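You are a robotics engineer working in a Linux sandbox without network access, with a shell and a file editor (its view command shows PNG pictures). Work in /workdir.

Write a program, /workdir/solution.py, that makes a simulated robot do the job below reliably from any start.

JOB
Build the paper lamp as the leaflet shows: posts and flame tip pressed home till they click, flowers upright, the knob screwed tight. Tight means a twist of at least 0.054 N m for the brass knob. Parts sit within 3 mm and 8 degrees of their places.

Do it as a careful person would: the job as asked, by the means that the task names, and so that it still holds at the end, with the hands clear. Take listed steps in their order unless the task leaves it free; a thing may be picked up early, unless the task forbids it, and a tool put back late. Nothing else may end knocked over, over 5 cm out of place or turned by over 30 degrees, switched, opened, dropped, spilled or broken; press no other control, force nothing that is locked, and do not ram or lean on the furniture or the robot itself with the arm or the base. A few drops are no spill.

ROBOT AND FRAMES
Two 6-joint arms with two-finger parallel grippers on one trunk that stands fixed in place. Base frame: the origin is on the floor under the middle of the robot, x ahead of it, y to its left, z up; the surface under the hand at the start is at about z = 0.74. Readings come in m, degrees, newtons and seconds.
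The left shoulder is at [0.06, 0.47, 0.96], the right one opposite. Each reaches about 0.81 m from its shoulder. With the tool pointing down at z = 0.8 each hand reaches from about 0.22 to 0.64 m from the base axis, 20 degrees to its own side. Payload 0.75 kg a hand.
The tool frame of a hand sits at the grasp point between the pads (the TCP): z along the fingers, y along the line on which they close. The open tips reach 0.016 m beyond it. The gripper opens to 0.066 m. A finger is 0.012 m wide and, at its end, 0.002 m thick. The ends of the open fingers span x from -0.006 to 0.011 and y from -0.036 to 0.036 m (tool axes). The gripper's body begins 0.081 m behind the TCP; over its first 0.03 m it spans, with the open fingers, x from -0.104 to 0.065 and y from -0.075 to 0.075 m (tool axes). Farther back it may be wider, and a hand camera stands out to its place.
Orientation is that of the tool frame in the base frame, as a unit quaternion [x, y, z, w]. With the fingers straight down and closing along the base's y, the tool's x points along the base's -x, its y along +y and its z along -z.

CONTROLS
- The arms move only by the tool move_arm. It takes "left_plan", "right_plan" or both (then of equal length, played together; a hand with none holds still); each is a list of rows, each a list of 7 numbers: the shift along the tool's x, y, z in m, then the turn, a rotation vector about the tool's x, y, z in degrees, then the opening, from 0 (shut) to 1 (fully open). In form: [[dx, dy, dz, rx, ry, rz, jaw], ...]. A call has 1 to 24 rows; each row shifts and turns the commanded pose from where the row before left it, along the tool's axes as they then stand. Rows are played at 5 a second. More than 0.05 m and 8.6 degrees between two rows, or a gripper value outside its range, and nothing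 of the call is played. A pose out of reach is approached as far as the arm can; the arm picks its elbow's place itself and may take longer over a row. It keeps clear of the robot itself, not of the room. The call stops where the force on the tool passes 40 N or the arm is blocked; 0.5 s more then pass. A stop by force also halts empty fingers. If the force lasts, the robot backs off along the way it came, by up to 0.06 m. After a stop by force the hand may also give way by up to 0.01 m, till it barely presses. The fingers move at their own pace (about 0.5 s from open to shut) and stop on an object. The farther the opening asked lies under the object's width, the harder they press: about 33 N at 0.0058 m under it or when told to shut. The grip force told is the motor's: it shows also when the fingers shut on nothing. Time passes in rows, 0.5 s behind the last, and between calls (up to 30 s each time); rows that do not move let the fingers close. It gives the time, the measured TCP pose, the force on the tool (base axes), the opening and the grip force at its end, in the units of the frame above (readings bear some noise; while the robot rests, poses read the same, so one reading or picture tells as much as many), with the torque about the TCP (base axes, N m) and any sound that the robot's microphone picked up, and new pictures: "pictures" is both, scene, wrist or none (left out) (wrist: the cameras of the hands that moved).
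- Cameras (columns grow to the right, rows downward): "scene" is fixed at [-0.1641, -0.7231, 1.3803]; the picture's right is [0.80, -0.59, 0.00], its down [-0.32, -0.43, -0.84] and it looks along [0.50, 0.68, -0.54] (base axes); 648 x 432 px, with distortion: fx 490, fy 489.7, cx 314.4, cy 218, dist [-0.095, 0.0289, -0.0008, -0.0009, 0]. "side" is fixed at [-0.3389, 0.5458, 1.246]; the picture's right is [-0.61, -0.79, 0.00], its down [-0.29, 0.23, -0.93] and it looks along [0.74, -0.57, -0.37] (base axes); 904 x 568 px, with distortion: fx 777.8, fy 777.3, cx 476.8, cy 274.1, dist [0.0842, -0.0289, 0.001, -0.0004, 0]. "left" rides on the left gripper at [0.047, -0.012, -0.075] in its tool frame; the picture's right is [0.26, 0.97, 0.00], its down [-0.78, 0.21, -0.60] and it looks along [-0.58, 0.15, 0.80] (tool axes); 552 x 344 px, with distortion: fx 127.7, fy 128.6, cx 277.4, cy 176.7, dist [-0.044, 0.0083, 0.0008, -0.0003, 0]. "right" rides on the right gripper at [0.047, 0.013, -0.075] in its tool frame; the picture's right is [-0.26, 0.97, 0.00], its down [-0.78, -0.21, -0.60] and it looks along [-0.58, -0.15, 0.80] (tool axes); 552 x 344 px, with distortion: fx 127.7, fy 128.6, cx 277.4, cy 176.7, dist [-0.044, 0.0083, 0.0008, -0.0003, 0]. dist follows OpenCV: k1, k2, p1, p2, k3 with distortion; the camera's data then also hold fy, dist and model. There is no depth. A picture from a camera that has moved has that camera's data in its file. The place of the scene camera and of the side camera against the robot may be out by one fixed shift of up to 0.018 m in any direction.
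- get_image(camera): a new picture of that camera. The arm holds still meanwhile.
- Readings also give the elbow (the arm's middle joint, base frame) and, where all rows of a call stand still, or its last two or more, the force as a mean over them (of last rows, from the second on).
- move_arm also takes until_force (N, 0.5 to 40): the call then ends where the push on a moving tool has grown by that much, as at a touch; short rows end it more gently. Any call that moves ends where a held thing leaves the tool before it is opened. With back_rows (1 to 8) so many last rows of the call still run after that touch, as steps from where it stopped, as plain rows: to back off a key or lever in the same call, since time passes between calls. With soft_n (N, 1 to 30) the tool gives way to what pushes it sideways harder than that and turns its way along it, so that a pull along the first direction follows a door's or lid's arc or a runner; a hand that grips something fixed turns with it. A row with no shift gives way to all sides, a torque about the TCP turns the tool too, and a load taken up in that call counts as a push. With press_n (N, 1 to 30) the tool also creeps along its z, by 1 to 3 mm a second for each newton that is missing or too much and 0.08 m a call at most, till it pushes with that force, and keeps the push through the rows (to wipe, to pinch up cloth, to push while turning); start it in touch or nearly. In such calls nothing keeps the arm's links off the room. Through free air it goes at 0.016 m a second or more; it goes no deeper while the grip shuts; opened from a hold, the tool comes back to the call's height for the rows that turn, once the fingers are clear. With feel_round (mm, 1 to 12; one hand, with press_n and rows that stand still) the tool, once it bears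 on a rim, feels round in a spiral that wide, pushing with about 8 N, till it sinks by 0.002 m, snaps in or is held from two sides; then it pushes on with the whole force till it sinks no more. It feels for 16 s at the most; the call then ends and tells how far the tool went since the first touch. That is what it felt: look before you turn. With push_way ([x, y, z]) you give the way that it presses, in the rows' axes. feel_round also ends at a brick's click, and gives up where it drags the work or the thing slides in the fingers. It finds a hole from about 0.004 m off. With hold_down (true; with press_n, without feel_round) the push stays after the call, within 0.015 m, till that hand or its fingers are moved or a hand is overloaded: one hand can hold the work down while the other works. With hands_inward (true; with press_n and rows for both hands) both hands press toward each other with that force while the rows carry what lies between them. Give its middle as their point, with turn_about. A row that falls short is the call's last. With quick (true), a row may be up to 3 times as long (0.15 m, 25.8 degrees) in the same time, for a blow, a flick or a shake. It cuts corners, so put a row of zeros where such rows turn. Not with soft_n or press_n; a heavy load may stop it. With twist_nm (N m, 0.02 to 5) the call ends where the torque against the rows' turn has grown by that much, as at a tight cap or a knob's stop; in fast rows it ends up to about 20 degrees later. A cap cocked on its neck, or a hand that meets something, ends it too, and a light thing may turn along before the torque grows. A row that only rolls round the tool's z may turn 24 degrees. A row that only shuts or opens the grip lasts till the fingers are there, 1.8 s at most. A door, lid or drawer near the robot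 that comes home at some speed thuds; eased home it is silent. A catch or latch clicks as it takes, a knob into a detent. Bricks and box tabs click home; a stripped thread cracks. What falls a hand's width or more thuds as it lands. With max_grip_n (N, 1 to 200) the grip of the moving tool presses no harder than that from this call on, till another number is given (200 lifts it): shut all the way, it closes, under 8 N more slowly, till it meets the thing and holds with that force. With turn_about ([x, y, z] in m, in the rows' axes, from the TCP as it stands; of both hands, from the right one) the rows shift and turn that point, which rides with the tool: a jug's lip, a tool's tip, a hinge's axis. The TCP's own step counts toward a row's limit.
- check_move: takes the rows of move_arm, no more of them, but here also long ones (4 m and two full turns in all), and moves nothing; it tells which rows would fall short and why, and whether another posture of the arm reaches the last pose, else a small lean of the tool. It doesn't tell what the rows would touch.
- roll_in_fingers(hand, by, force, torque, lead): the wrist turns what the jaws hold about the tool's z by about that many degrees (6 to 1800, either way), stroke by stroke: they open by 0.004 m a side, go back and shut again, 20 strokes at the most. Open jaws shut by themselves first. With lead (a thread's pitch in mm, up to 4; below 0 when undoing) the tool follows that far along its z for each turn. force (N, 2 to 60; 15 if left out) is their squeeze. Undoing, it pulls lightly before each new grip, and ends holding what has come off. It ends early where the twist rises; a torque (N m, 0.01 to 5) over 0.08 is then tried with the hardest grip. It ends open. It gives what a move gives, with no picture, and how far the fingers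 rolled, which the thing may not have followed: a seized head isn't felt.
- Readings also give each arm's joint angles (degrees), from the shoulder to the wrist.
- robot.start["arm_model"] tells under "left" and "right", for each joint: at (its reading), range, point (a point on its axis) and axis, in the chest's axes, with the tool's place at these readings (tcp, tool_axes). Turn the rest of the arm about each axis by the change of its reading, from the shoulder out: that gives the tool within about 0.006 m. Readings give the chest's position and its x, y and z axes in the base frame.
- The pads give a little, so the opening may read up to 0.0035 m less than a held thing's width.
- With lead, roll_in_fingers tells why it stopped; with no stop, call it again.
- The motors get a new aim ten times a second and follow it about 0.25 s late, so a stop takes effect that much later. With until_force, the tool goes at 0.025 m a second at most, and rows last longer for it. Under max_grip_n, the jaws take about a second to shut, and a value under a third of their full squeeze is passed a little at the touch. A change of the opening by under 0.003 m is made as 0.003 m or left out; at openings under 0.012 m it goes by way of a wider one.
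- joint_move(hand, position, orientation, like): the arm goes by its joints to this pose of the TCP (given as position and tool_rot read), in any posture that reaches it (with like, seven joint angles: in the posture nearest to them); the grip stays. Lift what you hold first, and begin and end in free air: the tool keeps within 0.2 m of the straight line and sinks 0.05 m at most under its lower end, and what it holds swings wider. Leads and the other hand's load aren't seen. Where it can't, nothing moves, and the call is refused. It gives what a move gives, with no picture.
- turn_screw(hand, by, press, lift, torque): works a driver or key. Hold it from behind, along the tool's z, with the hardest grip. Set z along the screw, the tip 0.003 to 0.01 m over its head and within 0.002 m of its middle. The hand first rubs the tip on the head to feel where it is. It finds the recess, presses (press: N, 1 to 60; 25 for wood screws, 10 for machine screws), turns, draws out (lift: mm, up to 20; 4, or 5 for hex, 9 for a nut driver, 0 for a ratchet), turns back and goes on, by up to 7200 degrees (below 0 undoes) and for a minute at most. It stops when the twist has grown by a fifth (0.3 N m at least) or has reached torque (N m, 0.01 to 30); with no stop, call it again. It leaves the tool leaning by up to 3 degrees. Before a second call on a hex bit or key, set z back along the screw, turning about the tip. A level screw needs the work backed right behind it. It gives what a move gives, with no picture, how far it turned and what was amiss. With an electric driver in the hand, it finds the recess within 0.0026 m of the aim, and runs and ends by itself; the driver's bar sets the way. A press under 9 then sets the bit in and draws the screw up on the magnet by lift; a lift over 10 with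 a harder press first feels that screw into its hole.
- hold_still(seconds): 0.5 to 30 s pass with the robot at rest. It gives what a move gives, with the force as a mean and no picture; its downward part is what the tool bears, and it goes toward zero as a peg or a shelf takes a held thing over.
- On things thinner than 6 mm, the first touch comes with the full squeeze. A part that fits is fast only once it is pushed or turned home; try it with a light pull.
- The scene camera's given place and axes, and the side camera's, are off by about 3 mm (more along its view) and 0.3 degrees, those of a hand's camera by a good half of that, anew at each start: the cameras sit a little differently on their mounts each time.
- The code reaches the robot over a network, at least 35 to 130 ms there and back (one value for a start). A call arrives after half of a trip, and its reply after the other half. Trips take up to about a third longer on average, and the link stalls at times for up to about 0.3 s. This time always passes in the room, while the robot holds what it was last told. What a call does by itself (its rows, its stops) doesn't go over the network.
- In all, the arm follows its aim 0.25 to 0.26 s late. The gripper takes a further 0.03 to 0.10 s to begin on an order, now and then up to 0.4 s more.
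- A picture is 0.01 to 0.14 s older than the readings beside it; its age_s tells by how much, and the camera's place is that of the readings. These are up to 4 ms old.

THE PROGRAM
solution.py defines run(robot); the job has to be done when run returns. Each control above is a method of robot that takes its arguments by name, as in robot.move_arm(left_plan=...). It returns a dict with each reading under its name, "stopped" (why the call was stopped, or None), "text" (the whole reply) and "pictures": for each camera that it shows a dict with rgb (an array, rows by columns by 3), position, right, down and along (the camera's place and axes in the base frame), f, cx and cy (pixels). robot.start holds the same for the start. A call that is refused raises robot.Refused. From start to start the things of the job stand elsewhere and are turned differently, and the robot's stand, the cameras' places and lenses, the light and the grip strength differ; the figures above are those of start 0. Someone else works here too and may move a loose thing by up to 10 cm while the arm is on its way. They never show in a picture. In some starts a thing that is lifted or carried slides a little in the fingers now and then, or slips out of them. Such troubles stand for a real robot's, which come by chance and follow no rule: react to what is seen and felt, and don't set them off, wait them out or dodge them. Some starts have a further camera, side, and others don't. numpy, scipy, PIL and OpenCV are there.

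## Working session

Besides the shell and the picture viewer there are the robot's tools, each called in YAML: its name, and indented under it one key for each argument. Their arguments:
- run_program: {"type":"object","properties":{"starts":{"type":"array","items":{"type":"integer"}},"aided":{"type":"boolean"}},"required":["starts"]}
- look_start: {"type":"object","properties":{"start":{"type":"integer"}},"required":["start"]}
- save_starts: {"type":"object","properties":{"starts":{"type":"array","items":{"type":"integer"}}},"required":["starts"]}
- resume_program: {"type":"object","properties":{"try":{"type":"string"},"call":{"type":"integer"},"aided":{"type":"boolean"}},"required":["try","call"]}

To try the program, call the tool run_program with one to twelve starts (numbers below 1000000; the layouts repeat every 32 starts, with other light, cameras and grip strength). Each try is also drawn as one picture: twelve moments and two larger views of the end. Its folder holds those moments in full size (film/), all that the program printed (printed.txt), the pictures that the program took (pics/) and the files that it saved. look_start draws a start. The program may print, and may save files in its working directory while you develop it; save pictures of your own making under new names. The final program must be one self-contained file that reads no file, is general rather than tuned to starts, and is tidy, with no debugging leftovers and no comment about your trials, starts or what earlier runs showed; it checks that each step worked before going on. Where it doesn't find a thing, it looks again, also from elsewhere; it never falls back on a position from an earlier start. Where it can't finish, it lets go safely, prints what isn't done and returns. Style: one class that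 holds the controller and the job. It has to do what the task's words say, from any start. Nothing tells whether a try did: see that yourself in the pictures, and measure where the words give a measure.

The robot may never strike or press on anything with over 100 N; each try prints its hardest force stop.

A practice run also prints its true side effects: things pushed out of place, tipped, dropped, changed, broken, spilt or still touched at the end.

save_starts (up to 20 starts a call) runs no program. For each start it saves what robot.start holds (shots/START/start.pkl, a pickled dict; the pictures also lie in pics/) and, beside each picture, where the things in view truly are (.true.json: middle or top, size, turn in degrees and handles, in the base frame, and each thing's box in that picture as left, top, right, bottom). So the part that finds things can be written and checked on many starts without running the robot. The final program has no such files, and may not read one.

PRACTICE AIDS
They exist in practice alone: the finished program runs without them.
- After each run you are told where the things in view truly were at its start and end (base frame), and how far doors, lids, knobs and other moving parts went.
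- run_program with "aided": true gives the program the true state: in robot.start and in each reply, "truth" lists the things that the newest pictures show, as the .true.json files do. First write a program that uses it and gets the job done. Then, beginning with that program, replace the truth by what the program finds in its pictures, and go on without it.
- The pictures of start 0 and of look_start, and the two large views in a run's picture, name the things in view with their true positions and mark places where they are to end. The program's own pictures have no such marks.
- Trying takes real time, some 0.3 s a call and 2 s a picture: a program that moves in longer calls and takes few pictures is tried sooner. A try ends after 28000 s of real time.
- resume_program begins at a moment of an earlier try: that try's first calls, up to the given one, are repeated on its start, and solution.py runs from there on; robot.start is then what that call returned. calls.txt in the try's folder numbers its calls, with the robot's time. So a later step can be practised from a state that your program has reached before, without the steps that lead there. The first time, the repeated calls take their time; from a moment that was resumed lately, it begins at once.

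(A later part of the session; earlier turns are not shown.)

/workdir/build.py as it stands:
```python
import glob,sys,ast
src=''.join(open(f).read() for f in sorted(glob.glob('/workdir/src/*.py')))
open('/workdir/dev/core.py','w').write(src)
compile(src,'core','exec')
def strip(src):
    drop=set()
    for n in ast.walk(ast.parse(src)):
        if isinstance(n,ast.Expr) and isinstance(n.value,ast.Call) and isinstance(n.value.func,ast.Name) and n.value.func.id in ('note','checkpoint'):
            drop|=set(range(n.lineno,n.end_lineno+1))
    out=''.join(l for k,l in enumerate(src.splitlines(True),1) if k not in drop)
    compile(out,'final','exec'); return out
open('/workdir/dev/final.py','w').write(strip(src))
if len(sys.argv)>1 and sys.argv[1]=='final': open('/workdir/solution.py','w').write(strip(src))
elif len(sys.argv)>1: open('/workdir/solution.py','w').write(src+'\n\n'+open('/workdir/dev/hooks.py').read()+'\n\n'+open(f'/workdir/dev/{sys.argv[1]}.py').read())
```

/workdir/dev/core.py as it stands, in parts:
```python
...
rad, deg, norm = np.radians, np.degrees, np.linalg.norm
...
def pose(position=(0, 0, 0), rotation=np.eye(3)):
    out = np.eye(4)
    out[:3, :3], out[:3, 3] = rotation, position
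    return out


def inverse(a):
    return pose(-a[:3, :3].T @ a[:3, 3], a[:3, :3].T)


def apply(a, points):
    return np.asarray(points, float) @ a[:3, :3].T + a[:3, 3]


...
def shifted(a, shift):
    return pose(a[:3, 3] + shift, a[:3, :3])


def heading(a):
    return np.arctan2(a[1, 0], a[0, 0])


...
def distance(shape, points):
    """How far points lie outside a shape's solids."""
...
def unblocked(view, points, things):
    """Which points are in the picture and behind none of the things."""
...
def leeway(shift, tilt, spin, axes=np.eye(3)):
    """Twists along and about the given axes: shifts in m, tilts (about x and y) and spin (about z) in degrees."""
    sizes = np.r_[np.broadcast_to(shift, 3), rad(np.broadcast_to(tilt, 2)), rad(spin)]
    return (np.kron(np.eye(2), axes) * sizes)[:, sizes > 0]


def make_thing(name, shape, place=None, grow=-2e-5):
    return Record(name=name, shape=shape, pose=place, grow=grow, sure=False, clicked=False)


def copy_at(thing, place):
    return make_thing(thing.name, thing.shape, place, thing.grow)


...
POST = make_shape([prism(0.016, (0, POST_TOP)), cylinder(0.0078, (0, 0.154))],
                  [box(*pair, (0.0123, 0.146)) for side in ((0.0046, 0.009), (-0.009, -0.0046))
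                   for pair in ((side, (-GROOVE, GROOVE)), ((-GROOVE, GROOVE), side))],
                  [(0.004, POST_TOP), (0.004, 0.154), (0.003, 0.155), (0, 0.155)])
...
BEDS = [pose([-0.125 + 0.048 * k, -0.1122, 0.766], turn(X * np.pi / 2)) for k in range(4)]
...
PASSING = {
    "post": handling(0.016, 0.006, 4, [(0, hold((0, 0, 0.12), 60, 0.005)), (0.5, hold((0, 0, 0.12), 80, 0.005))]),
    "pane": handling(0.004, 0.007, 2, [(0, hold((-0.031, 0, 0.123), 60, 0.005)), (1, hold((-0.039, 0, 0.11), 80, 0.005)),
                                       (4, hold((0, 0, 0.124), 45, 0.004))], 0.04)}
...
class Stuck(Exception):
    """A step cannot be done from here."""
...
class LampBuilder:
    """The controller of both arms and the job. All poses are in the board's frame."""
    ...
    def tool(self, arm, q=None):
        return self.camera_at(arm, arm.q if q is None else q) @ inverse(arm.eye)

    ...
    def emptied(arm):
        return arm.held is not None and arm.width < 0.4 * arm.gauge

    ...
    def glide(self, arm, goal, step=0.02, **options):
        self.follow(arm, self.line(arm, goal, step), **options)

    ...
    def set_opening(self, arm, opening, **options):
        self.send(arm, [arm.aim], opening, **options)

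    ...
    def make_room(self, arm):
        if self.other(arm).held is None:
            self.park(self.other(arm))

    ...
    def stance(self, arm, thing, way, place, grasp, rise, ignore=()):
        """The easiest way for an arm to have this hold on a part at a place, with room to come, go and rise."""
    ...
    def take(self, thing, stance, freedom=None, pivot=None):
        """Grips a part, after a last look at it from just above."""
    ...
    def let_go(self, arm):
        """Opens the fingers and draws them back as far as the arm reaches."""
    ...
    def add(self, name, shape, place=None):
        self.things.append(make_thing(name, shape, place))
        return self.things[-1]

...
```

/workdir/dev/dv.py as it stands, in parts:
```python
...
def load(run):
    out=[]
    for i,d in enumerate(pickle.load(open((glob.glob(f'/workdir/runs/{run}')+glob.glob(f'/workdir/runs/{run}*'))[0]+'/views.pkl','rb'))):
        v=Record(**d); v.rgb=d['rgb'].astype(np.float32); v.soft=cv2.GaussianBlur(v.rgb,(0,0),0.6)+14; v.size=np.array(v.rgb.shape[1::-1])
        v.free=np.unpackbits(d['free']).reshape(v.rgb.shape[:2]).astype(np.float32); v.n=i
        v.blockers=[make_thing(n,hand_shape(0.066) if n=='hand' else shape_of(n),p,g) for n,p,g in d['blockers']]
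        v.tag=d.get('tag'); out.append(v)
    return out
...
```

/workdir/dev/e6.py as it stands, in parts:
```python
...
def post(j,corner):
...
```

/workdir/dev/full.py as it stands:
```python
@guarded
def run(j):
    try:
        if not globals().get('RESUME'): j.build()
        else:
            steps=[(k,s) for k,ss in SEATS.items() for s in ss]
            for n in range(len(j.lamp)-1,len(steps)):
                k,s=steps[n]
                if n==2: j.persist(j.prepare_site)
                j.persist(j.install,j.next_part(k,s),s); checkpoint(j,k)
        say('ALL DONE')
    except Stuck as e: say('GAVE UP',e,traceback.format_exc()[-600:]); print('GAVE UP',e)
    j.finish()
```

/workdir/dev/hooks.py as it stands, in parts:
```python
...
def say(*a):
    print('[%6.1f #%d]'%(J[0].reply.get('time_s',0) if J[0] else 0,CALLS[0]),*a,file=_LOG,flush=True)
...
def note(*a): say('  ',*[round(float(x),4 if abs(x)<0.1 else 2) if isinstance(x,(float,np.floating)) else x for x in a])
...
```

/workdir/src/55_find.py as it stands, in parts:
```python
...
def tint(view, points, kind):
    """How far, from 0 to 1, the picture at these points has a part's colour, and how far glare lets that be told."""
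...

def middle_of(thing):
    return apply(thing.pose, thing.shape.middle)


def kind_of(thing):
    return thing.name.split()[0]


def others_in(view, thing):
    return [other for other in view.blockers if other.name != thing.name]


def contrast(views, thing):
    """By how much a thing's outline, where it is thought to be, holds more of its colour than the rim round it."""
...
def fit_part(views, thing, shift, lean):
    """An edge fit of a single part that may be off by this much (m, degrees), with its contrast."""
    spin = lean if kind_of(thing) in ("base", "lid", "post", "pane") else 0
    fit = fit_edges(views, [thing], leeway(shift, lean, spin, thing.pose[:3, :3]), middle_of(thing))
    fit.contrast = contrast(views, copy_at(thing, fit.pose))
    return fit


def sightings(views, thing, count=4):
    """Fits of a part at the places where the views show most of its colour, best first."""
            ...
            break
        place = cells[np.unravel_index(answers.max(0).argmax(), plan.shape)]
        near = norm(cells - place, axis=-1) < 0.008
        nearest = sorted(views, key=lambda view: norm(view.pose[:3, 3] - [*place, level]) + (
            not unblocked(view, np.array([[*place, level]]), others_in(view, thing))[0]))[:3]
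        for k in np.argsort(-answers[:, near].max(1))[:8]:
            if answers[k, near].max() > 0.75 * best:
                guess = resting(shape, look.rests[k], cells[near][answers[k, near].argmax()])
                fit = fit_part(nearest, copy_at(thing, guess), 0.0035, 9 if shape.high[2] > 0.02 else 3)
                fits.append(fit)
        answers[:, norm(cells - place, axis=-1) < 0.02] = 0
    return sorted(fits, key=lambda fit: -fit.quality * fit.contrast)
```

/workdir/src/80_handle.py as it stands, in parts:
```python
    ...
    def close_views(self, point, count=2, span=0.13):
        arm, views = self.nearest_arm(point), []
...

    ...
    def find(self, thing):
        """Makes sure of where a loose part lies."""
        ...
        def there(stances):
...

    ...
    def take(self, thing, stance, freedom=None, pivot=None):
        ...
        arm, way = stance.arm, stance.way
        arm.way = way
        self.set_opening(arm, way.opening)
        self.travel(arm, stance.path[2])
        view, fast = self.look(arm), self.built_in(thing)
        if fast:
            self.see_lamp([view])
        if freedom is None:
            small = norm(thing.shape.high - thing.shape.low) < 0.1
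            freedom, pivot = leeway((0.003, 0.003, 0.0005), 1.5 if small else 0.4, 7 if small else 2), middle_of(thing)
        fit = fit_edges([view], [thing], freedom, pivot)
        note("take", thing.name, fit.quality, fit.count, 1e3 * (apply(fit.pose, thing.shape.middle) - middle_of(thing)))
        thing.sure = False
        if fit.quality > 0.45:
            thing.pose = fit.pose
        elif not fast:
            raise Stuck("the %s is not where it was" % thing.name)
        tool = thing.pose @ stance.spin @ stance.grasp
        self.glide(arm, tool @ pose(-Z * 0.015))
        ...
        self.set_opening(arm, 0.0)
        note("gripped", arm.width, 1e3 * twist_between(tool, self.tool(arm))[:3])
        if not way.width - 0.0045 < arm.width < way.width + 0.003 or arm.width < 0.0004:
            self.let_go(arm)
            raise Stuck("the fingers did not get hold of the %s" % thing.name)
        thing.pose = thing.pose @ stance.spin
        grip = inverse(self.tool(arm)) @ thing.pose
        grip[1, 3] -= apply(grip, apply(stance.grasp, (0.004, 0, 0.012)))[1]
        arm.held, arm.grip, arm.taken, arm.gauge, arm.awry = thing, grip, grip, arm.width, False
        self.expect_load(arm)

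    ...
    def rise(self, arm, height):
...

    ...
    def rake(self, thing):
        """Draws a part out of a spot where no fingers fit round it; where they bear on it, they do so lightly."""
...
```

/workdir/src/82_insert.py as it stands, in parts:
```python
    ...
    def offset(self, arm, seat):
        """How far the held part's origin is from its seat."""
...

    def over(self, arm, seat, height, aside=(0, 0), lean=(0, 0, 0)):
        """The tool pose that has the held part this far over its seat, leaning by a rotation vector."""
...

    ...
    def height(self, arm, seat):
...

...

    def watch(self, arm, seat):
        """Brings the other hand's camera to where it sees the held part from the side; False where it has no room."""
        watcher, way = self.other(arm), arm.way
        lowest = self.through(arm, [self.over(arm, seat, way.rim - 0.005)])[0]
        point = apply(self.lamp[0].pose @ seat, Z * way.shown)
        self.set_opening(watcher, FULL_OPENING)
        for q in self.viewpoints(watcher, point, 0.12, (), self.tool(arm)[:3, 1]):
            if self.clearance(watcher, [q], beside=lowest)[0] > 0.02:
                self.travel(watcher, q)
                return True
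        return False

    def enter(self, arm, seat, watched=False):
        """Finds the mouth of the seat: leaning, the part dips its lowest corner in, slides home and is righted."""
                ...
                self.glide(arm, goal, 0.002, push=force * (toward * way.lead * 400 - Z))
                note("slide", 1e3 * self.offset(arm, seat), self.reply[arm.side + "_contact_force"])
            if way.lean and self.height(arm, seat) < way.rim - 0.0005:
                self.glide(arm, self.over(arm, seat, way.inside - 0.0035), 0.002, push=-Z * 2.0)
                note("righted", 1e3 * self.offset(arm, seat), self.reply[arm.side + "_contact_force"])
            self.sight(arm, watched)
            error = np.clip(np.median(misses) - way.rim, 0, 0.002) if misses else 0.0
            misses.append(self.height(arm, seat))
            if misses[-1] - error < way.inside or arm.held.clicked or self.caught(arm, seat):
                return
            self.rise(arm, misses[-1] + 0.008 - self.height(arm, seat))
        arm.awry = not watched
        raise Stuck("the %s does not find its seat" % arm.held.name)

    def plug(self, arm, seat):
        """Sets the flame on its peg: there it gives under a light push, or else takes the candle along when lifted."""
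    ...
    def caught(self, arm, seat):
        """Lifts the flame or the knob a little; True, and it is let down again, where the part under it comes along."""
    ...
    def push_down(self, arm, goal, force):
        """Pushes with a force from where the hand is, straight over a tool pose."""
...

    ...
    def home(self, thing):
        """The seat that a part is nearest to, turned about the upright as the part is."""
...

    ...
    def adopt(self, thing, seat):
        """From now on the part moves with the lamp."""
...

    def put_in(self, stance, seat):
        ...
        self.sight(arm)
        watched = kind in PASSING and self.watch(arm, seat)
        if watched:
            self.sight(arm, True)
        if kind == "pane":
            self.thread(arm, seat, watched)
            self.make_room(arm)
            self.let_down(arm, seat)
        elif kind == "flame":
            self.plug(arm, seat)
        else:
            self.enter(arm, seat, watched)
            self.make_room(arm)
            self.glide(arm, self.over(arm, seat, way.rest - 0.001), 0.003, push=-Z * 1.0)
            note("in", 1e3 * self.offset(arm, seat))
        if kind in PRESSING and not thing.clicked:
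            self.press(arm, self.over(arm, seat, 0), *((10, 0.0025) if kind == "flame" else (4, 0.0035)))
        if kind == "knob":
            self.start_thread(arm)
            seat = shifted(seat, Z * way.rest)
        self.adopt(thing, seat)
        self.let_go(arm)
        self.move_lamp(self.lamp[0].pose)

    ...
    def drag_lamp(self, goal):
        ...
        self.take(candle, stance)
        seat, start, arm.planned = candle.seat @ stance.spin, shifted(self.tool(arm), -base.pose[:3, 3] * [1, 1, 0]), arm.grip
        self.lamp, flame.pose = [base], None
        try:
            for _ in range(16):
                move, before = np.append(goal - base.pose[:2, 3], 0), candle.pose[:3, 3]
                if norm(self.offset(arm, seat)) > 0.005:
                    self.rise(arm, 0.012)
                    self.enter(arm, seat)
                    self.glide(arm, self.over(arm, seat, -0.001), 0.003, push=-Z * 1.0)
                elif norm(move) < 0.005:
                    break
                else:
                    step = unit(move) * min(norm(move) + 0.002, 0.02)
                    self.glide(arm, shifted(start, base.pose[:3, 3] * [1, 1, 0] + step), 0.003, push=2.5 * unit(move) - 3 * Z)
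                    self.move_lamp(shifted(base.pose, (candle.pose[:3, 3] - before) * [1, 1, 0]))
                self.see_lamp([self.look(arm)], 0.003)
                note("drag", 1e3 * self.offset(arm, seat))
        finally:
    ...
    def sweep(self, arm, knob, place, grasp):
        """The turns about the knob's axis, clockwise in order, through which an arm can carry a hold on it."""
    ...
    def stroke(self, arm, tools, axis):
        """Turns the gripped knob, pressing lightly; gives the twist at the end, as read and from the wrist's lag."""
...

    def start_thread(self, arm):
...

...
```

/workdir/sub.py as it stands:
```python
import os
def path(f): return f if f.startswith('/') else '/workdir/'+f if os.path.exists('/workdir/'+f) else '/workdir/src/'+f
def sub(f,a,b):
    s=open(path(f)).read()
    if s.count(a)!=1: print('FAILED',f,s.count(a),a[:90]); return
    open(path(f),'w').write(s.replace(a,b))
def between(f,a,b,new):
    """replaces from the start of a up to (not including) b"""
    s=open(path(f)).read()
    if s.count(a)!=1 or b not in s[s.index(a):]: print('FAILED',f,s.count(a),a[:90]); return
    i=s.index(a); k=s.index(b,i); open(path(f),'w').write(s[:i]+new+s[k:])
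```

```bash
cd /workdir && cat > /tmp/p.py <<'E'
from sub import *
# knob: pull test before letting go
sub('82_insert.py','''            if misses[-1] - error < way.inside or arm.held.clicked or self.caught(arm, seat):
                return
            self.rise(arm, misses[-1] + 0.008 - self.height(arm, seat))
''','''            if misses[-1] - error < way.inside or arm.held.clicked:
                return
            self.rise(arm, 0.008)
''')
sub('82_insert.py','''        elif kind == "flame":
            self.plug(arm, seat)
        else:''','''        elif kind == "flame":
            self.plug(arm, seat)
        elif kind == "knob":
            self.start_thread(arm, seat)
            seat = shifted(seat, Z * way.rest)
        else:''')
sub('82_insert.py','''        if kind == "knob":
            self.start_thread(arm)
            seat = shifted(seat, Z * way.rest)
''','')
E
PYTHONPATH=/workdir python3 /tmp/p.py; grep -n -A8 "def start_thread" src/82_insert.py; grep -n -B1 -A22 "def confirm" src/80_handle.py; grep -n -A24 "def fetch" src/85_job.py; grep -n -A14 "def withdraw" src/85_job.py; cat dev/knobt.py
```

```text
387:    def start_thread(self, arm):
388-        place, grasp = arm.held.pose, inverse(arm.grip)
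389-        tools = [place @ each @ grasp for each in self.sweep(arm, arm.held, place, grasp) if heading(each) <= 0]
390-        self.stroke(arm, tools, place[:3, 3])
391-
392-    def see_knob(self, arm, knob):
393-        """Measures the lamp, and how far the knob still stands over the lid."""
394-        view = self.look(arm)
395-        self.see_lamp([view])
22-
23:    def confirm(self, thing):
24-        """Looks closely where a part is thought to lie; True, and its pose made exact, where it is there."""
25-        size = norm(thing.shape.high - thing.shape.low)
26-        views = self.close_views(middle_of(thing), 2, 0.11 + 0.4 * size)
27-        if not views:
28-            return False
29-        lean = 8 if size < 0.1 else 2
30-        fit = fit_part(views, thing, 0.003, lean)
31-        if fit.quality * fit.contrast < 0.3 or fit.quality < 0.85:
32-            near = [each for each in sightings(views, thing, 2)
33-                    if norm(apply(each.pose, thing.shape.middle) - middle_of(thing)) < 0.05]
34-            fit = max([fit, *near], key=lambda each: (each.quality + 0.05 * (each is fit)) * each.contrast)
35-        fit = fit_part(views, copy_at(thing, fit.pose), 0.002, lean)
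36-        note("confirm", thing.name, fit.quality, fit.contrast, 1e3 * (fit.pose[:3, 3] - thing.pose[:3, 3]))
37-        if fit.quality < 0.52 or fit.contrast < 0.2:
38-            return False
39-        thing.pose, thing.sure = fit.pose, True
40-        return True
41-
42-    def search(self, near):
43-        """Ever more views: round a point, then over the whole board, from near and from farther off."""
44-        if near is not None:
45-            yield self.close_views([*near[:2], MAT_Z], 3, 0.2)
79:    def fetch(self, thing, seat):
80-        """Picks a part up, after moving it to a handier place where that is needed."""
81-        if not thing.sure:
82-            self.find(thing)
83-        route = self.route(thing, seat)
84-        for _ in range(3):
85-            detour = None if route and route.cost < 2.6 else self.stopover(thing, self.takes(thing), self.at_seat(thing, seat))
86-            if detour and (not route or route.cost > detour.onward + detour.take.cost / 2 + 0.8):
87-                self.relay(thing, detour)
88-            elif not route and kind_of(thing) not in PASSING:
89-                self.rake(thing)
90-            else:
91-                break
92-            route = self.route(thing, seat)
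93-        if not route:
94-            raise Stuck("the %s is out of reach" % thing.name)
95-        note("route", thing.name, route.cost, route.take.arm.side, route.place.arm.side,
96-             deg(np.arccos(-route.take.grasp[2, 2])), deg(np.arccos(-route.place.grasp[2, 2])))
97-        self.pick_up(thing, route.take)
98-
99-    def get_ready(self, thing, seat):
100-        """Gets a part into a hand that can put it in; gives that hand's stance at the seat."""
101-        kind = kind_of(thing)
102-        for _ in range(5):
103-            arm = self.left if self.left.held is thing else self.right
155:    def withdraw(self, arm):
156-        """Backs a hand away from what it is close to; one that holds a built-in part lets go first."""
157-        if self.emptied(arm):
158-            arm.held = None
159-        if arm.held is not None and not self.built_in(arm.held) and self.caught(arm, self.home(arm.held)):
160-            self.adopt(arm.held, shifted(self.home(arm.held), Z * arm.way.rest))
161-        if arm.held is not None and not self.built_in(arm.held):
162-            self.lift_clear(arm)
163-        elif arm.held is not None or self.clearance(arm, [arm.q])[0] < 0.015:
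164-            self.let_go(arm)
165-            self.move_lamp(self.lamp[0].pose)
166-
167-    def persist(self, step, *arguments, tries=6):
168-        """Does a step, and after a mishap frees the hands, looks again and begins it anew."""
169-        for attempt in range(tries):
RESUME='039_start38/state_12.pkl'
HANDLING['knob'].inside=0.004
LampBuilder.tighten=lambda s,k: None
@guarded
def run(j):
    try:
        j.persist(j.install,j.loose('knob')[0],SEATS['knob'][0]); say('ALL DONE')
    except Stuck as e: say('GAVE UP',e,traceback.format_exc()[-600:]); print('GAVE UP',e)
```

```bash
cd /workdir && cat > /tmp/p.py <<'E'
from sub import *
sub('82_insert.py','''            if misses[-1] - error < way.inside or arm.held.clicked:
                return
            self.rise(arm, 0.008)
''','''            if kind_of(arm.held) == "knob":
                if self.start_thread(arm, seat):
                    return
            elif misses[-1] - error < way.inside or arm.held.clicked:
                self.make_room(arm)
                return self.sink(arm, seat)
            else:
                self.rise(arm, 0.008)
''')
sub('82_insert.py','''        elif kind == "knob":
            self.start_thread(arm, seat)
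            seat = shifted(seat, Z * way.rest)
        else:
            self.enter(arm, seat, watched)
            self.make_room(arm)
            self.glide(arm, self.over(arm, seat, way.rest - 0.001), 0.003, push=-Z * 1.0)
            note("in", 1e3 * self.offset(arm, seat))
''','''        else:
            self.enter(arm, seat, watched)
''')
sub('82_insert.py','''        self.adopt(thing, seat)
        self.let_go(arm)
''','''        self.adopt(thing, shifted(seat, Z * way.rest) if kind == "knob" else seat)
        self.let_go(arm)
''')
sub('82_insert.py','''                    self.enter(arm, seat)
                    self.glide(arm, self.over(arm, seat, -0.001), 0.003, push=-Z * 1.0)
''','''                    self.enter(arm, seat)
''')
sub('82_insert.py','''    def watch(self, arm, seat):''','''    def sink(self, arm, seat):
        """Lets the held part down in its seat as far as it goes under a light push."""
        self.glide(arm, self.over(arm, seat, arm.way.rest - 0.001), 0.003, push=-Z * 1.0)
        note("in", 1e3 * self.offset(arm, seat))

    def watch(self, arm, seat):''')
sub('82_insert.py','''    def start_thread(self, arm):
        place, grasp = arm.held.pose, inverse(arm.grip)
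        tools = [place @ each @ grasp for each in self.sweep(arm, arm.held, place, grasp) if heading(each) <= 0]
        self.stroke(arm, tools, place[:3, 3])
''','''    def start_thread(self, arm, seat):
        """Gives the knob a first turn on its stud; True where a light pull then shows that the thread has taken."""
        self.sink(arm, seat)
        self.push_down(arm, self.tool(arm), 3)
        place, grasp = arm.held.pose, inverse(arm.grip)
        tools = [place @ each @ grasp for each in self.sweep(arm, arm.held, place, grasp) if heading(each) <= 0]
        self.stroke(arm, tools, place[:3, 3])
        note("started", len(tools), 1e3 * self.offset(arm, seat))
        if any(self.caught(arm, self.home(arm.held)) for _ in range(2)):
            return True
        self.glide(arm, self.over(arm, seat, arm.way.rim + 0.009))
        return False
''')
# parts that rest on something; the ends of a post
sub('55_find.py','''def middle_of(thing):''','''def raised(thing, others):
    """A thing's pose, raised until it no longer cuts into the others."""
    points = apply(thing.pose, np.vstack([thing.shape.points[::3], thing.shape.skin]))
    heights = np.arange(0, 0.032, 0.002)
    gaps = np.min([distance(other.shape, apply(inverse(other.pose), points + heights[:, None, None] * Z)).min(1)
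                   for other in others], 0)
    return shifted(thing.pose, Z * heights[np.argmax(gaps > -0.001)])


def middle_of(thing):''')
sub('55_find.py','''                fit = fit_part(nearest, copy_at(thing, guess), 0.0035, 9 if shape.high[2] > 0.02 else 3)
''','''                lift = raised(copy_at(thing, guess), others_in(nearest[0], thing))[2, 3] - guess[2, 3]
                fit = fit_part(nearest, copy_at(thing, guess), 0.0035, 9 if shape.high[2] > 0.02 else 3)
''')
E
PYTHONPATH=/workdir python3 /tmp/p.py; sed -n 60,130p src/55_find.py
```

```text
def others_in(view, thing):
    return [other for other in view.blockers if other.name != thing.name]


def contrast(views, thing):
    """By how much a thing's outline, where it is thought to be, holds more of its colour than the rim round it."""
    size, local, sums = norm(thing.shape.high - thing.shape.low) / 2 + 0.003, inverse(thing.pose), np.zeros((2, 2))
    disc = np.stack(np.meshgrid(*[np.linspace(-size, size, 30)] * 2), -1).reshape(-1, 2)
    for view in views:
        eye = view.pose[:3, 3]
        points = middle_of(thing) + disc @ np.linalg.svd([middle_of(thing) - eye])[2][1:]
        points = points[unblocked(view, points, others_in(view, thing))]
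        inner, outer = (hidden(thing.shape, apply(local, eye), apply(local, 2 * points - eye), grow) for grow in (0, 0.004))
        colour, trust = tint(view, points, LOOKS[kind_of(thing)].tint)
        sums += [[colour[part] @ trust[part], trust[part].sum()] for part in (inner, outer & ~inner)]
    return (sums[:, 0] / (sums[:, 1] + 3)) @ [1, -1]


def fit_part(views, thing, shift, lean):
    """An edge fit of a single part that may be off by this much (m, degrees), with its contrast."""
    spin = lean if kind_of(thing) in ("base", "lid", "post", "pane") else 0
    fit = fit_edges(views, [thing], leeway(shift, lean, spin, thing.pose[:3, :3]), middle_of(thing))
    fit.contrast = contrast(views, copy_at(thing, fit.pose))
    return fit


def sightings(views, thing, count=4):
    """Fits of a part at the places where the views show most of its colour, best first."""
    look, shape, step = LOOKS[kind_of(thing)], thing.shape, 0.003
    cells = np.stack(np.meshgrid(np.arange(-0.21, 0.095, step), np.arange(-0.53, 0.47, step), indexing="ij"), -1)
    level = MAT_Z + 0.55 * (shape.high - shape.low).min()
    points, total, known = np.c_[cells.reshape(-1, 2), np.full(cells.size // 2, level)], 0.0, 1e-9
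    for view in views:
        way = view.pose[:3, 3] - points
        colour, trust = tint(view, points, look.tint)
        weight = trust * unblocked(view, points, others_in(view, thing)) * way[:, 2] ** 4 / norm(way, axis=1) ** 6
        total, known = total + weight * colour, known + weight
    plan, known = ((each.reshape(cells.shape[:2])).astype(np.float32) for each in (total / known, known > 0.3))
    reach = np.arange(-33, 34) * step
    patch = np.stack(np.meshgrid(reach, reach, [0.0], indexing="ij"), -1).reshape(-1, 3)
    answers = []
    for rotation in look.rests:
        local = inverse(resting(shape, rotation, np.zeros(2)))
        inner = hidden(shape, apply(local, Z * 9), apply(local, patch + Z * DESK_Z)).reshape(67, 67).astype(np.float32)
        outer = cv2.dilate(inner, cv2.getStructuringElement(cv2.MORPH_ELLIPSE, (7, 7))) - inner
        inside, around = (cv2.filter2D(plan * known, -1, mask, borderType=0)
                          / (cv2.filter2D(known, -1, mask, borderType=0) + 0.15 * mask.sum()) for mask in (inner, outer))
        answers.append((inside - around) * (cv2.filter2D(known, -1, inner, borderType=0) > 0.5 * inner.sum()))
    answers, fits, first = np.array(answers), [], np.max(answers)
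    for _ in range(count):
        best = answers.max()
        if best < (0.4 * first if fits else 0.06):
            break
        place = cells[np.unravel_index(answers.max(0).argmax(), plan.shape)]
        near = norm(cells - place, axis=-1) < 0.008
        nearest = sorted(views, key=lambda view: norm(view.pose[:3, 3] - [*place, level]) + (
            not unblocked(view, np.array([[*place, level]]), others_in(view, thing))[0]))[:3]
        for k in np.argsort(-answers[:, near].max(1))[:8]:
            if answers[k, near].max() > 0.75 * best:
                guess = resting(shape, look.rests[k], cells[near][answers[k, near].argmax()])
                lift = raised(copy_at(thing, guess), others_in(nearest[0], thing))[2, 3] - guess[2, 3]
                fit = fit_part(nearest, copy_at(thing, guess), 0.0035, 9 if shape.high[2] > 0.02 else 3)
                fits.append(fit)
        answers[:, norm(cells - place, axis=-1) < 0.02] = 0
    return sorted(fits, key=lambda fit: -fit.quality * fit.contrast)
```

```bash
cd /workdir && cat > /tmp/p.py <<'E'
from sub import *
between('55_find.py','def raised(thing, others):','def middle_of(thing):','''def perch(shape, place, others):
    """How far a shape has to be raised from a place to lie on top of the others there."""
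    points, heights = apply(place, np.vstack([shape.points[::3], shape.skin])), np.arange(0, 0.032, 0.002)
    gaps = np.min([distance(other.shape, apply(inverse(other.pose), points + heights[:, None, None] * Z)).min(1)
                   for other in others], 0)
    return heights[np.argmax(gaps > -0.001)]


''')
sub('55_find.py','''                lift = raised(copy_at(thing, guess), others_in(nearest[0], thing))[2, 3] - guess[2, 3]
                fit = fit_part(nearest, copy_at(thing, guess), 0.0035, 9 if shape.high[2] > 0.02 else 3)
                fits.append(fit)
''','''                lift = perch(shape, guess, others_in(nearest[0], thing)) if is_large(thing) else 0.0
                fits += [fit_part(nearest, copy_at(thing, shifted(guess, Z * height)), 0.0035, 9 if shape.high[2] > 0.02 else 3)
                         for height in sorted({0.0, lift / 2, lift})]
''')
sub('55_find.py','''def others_in(view, thing):''','''def is_large(thing):
    return norm(thing.shape.high - thing.shape.low) > 0.1


def others_in(view, thing):''')
sub('55_find.py','''def fit_part(views, thing, shift, lean):''','''def right_way_round(views, post):
    """From -1 to 1, how much more pale wood the views show at a post's peg than at its foot."""
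    points, sums = apply(post.pose, np.outer([0.148, 0.152, 0.005, -0.005], Z)), np.zeros((2, 4))
    for view in views:
        seen = unblocked(view, points, others_in(view, post))
        sums += [seen * tint(view, points, "wood")[0] * (1 - tint(view, points, "dark")[0]), seen]
    pale = sums[0] / (sums[1] + 0.1)
    return pale[:2].max() - pale[2:].max()


def fit_part(views, thing, shift, lean):''')
sub('55_find.py','''    fit.contrast = contrast(views, copy_at(thing, fit.pose))
''','''    fit.contrast = contrast(views, copy_at(thing, fit.pose))
    if kind_of(thing) == "post":
        fit.contrast *= 0.75 + 0.25 * right_way_round(views, copy_at(thing, fit.pose))
''')
sub('80_handle.py','''        views = self.close_views(middle_of(thing), 2, 0.11 + 0.4 * size)
        if not views:
            return False
        lean = 8 if size < 0.1 else 2
''','''        views = self.close_views(middle_of(thing), 2 + (kind_of(thing) in PASSING), 0.11 + 0.4 * size)
        if not views:
            return False
        lean = 2 if is_large(thing) else 8
''')
sub('80_handle.py','''            small = norm(thing.shape.high - thing.shape.low) < 0.1
            freedom, pivot = leeway((0.003, 0.003, 0.0005), 1.5 if small else 0.4, 7 if small else 2), middle_of(thing)
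''','''            freedom, pivot = leeway((0.003, 0.003, 0.0005), *((0.4, 2) if is_large(thing) else (1.5, 7))), middle_of(thing)
''')
sub('80_handle.py','''        arm.held, arm.grip, arm.taken, arm.gauge, arm.awry = thing, grip, grip, arm.width, False
''','''        arm.held, arm.grip, arm.taken, arm.source, arm.gauge, arm.awry = thing, grip, grip, thing.pose, arm.width, False
''')
sub('85_job.py','''        if self.emptied(arm):
            arm.held = None
''','''        if self.emptied(arm):
            lost, arm.held = arm.held, None
            lost.pose = arm.source if norm((lost.pose - arm.source)[:2, 3]) < 0.02 else lost.pose
''')
sub('85_job.py','''            elif not route and kind_of(thing) not in PASSING:
                self.rake(thing)
''','''            elif not route and kind_of(thing) != "pane":
                self.rake(thing)
''')
sub('85_job.py','''        if not thing.sure:
            self.find(thing)
        route = self.route(thing, seat)
''','''        if not thing.sure:
            self.find(thing)
        route, thing.sure = self.route(thing, seat), False
''')
E
PYTHONPATH=/workdir python3 /tmp/p.py; python3 build.py; cd dev; python3 t_p26.py; cat > t_ends.py <<'E'
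from dv import *
for run in sys.argv[1:]:
    V=load(run); vs=[v for v in V[:5]]
    for k in range(4):
        p=make_thing('post %d'%(k+1),POST,None); t=time.time()
        for v in vs: v.blockers=[b for b in V[11].blockers if b.name!='hand']
        ss=sightings(vs,p,2)
        good=[s for s in ss if s.pose[1,2]<0]; bad=[s for s in ss if s.pose[1,2]>0]
        f=lambda s:'%.2f*%.2f'%(s.quality,s.contrast)+str(1e3*(apply(s.pose,POST.middle)-apply(BEDS[k],POST.middle)))
        print(run,k,'OK ' if ss and ss[0].pose[1,2]<0 else 'BAD',good and f(good[0]),bad and f(bad[0]),len(ss),'%.1fs'%(time.time()-t))
E
python3 t_ends.py 042_start38 042_start47 042_start48 042_start49 042_start50 042_start52
```

```text
399_right 1919 0.860924181247196 [-6.82  5.82  4.52 -1.10 -4.73  3.32]
402_right 2246 0.8488284202569917 [ -8.89 -12.90   1.43  -1.07  -3.27   4.89]
first 0.5436101183961676 0.2957293504636029 [-0.35  2.94 14.23 -0.25 -0.91 -0.12]
0.74 0.77 626 [-0.35 -2.03  0.10 -0.09 88.82 -0.07] [ 0.00 -1.00  0.00] [-88.81   1.18]
0.75 0.49 663 [ 5.03  1.54 -7.49 -0.05 90.41 -0.16] [-0.00 -1.00  0.00] [-89.57  -0.41]
0.74 0.49 725 [ 4.88  1.64 -7.81 -0.07 92.04 -0.12] [-0.00 -1.00  0.00] [-87.96  -2.04]
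0.63 0.58 699 [-0.21 24.49 -0.22 -0.15 87.80 -0.03] [ 0.00 -1.00  0.00] [-87.79   2.20]
0.69 0.51 594 [   4.70 -143.53   -7.33  125.78   -0.50 -128.66] [ 0.00  1.00 -0.00] [-88.67   1.30]
0.63 0.53 703 [  -0.03 -128.26    0.01  129.56   -0.01 -124.82] [-0.00  1.00 -0.00] [-87.86  -2.14]
0.58 0.57 535 [-0.41 24.24  0.07 -0.11 88.81 -0.03] [ 0.00 -1.00  0.00] [-88.81   1.19]
0.74 0.46 713 [  -0.03 -147.17   -0.04  129.32    0.14 -125.13] [-0.00  1.00  0.00] [-88.11  -1.89]
0.7472289255381911 0.7647069220626379 [ 0.00 -1.00  0.00] [-88.74   1.26]
true 0.7446472780245904 0.7601356534072286 631
042_start38 0 OK  0.69*0.67[ 0.38 -0.47 -0.85] 0.66*0.45[ 0.21 23.44 -1.78] 12 2.3s
042_start38 1 OK  0.76*0.62[-0.31  0.34  0.37] 0.73*0.42[-0.36 21.95  0.75] 12 2.4s
042_start38 2 OK  0.76*0.64[ 0.39  0.07 -0.57] 0.64*0.44[  0.37  34.38   0.28] 12 2.3s
042_start38 3 OK  0.73*0.74[-0.29  0.84 -0.28] 0.73*0.44[ -0.31 -10.27   0.14] 12 2.3s
042_start47 0 OK  0.65*0.68[ 0.56 -0.20 -0.58] 0.61*0.45[ 0.38 22.85 -1.38] 12 2.5s
042_start47 1 OK  0.72*0.62[-0.91  0.27  0.42] 0.69*0.37[-0.88 22.41  0.95] 12 2.6s
042_start47 2 OK  0.71*0.72[ 0.36  0.74  0.05] 0.72*0.34[ 0.73  9.37 -0.00] 12 2.5s
042_start47 3 OK  0.75*0.71[-0.21  0.59 -0.52] 0.74*0.39[ -0.28 -12.11  -0.45] 12 2.3s
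042_start48 0 OK  0.75*0.75[ 0.71 -0.16 -0.25] 0.64*0.48[ 0.45  9.76 -3.10] 12 2.4s
042_start48 1 OK  0.79*0.70[ 0.13 -0.10 -0.40] 0.68*0.46[ 0.16 21.04 -0.37] 12 2.3s
042_start48 2 OK  0.62*0.69[ 0.58 -0.02 -0.15] 0.56*0.45[  0.59  22.47   0.24] 12 2.3s
042_start48 3 OK  0.78*0.73[-0.25 -0.22 -0.84] 0.75*0.44[ -0.26 -10.75   0.46] 12 2.3s
042_start49 0 OK  0.74*0.69[ 0.65 -0.61 -0.38] 0.74*0.44[-0.01 19.15 -1.53] 12 2.3s
042_start49 1 OK  0.78*0.64[-0.70  0.42 -0.07] 0.70*0.41[-0.79 21.33  0.04] 12 2.4s
042_start49 2 OK  0.76*0.71[ 0.45 -0.12 -0.43] 0.74*0.36[ 0.56  8.84 -0.47] 12 2.5s
042_start49 3 OK  0.82*0.76[ 0.16 -0.08 -0.28] 0.81*0.44[ 0.13  9.26 -0.52] 12 2.5s
042_start50 0 OK  0.73*0.67[ 0.51 -0.09 -0.69] 0.66*0.42[ 0.52 22.08 -0.62] 12 2.3s
042_start50 1 OK  0.77*0.64[-0.76  0.25 -0.12] 0.69*0.40[-0.97 22.02  0.03] 12 2.4s
042_start50 2 OK  0.75*0.67[ 0.44 -0.25 -0.23] 0.73*0.34[ 0.47  9.14  0.13] 10 2.2s
042_start50 3 OK  0.74*0.71[-0.32 -0.15 -0.01] 0.71*0.42[ -0.45 -34.17   0.49] 12 2.3s
042_start52 0 OK  0.64*0.69[ 0.73 -0.22 -0.34] 0.61*0.48[ 0.52 23.46 -1.32] 12 2.4s
042_start52 1 OK  0.73*0.67[-0.67  2.37  0.52] 0.67*0.36[-0.72 -9.08  0.99] 12 2.4s
042_start52 2 OK  0.73*0.69[ 0.34  0.17 -0.16] 0.70*0.35[ 0.35  9.38 -0.39] 12 2.4s
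042_start52 3 OK  0.78*0.77[ 0.10 -0.04 -0.18] 0.76*0.44[  0.04 -10.25   0.03] 12 2.5s
```

```bash
cd /workdir && cat > dev/drop.py <<'E'
_pick=LampBuilder.pick_up; _DONE=set(); _R=[None]
def pick_up(s,thing,stance):
    if _R[0] is None: _R[0]=np.random.default_rng(int(abs(sum(s.robot.start['left_position']))*1e4))
    r=_R[0]
    if thing.name not in _DONE:
        _DONE.add(thing.name)
        if r.random()<0.4:
            arm=stance.arm; h=r.uniform(0.012,0.03)
            s.make_room(arm); s.take(thing,stance); s.rise(arm,h); say('INJECT drop',thing.name,round(h*1e3))
            s.set_opening(arm,stance.way.opening); s.rise(arm,0.02); s.set_opening(arm,0.0)
            raise Stuck('regripped')
    return _pick(s,thing,stance)
LampBuilder.pick_up=pick_up
E
cat dev/full.py >> dev/drop.py; python3 build.py drop; rm -f runs/04[012]*/moves.pkl; echo ok
```

```text
ok
```

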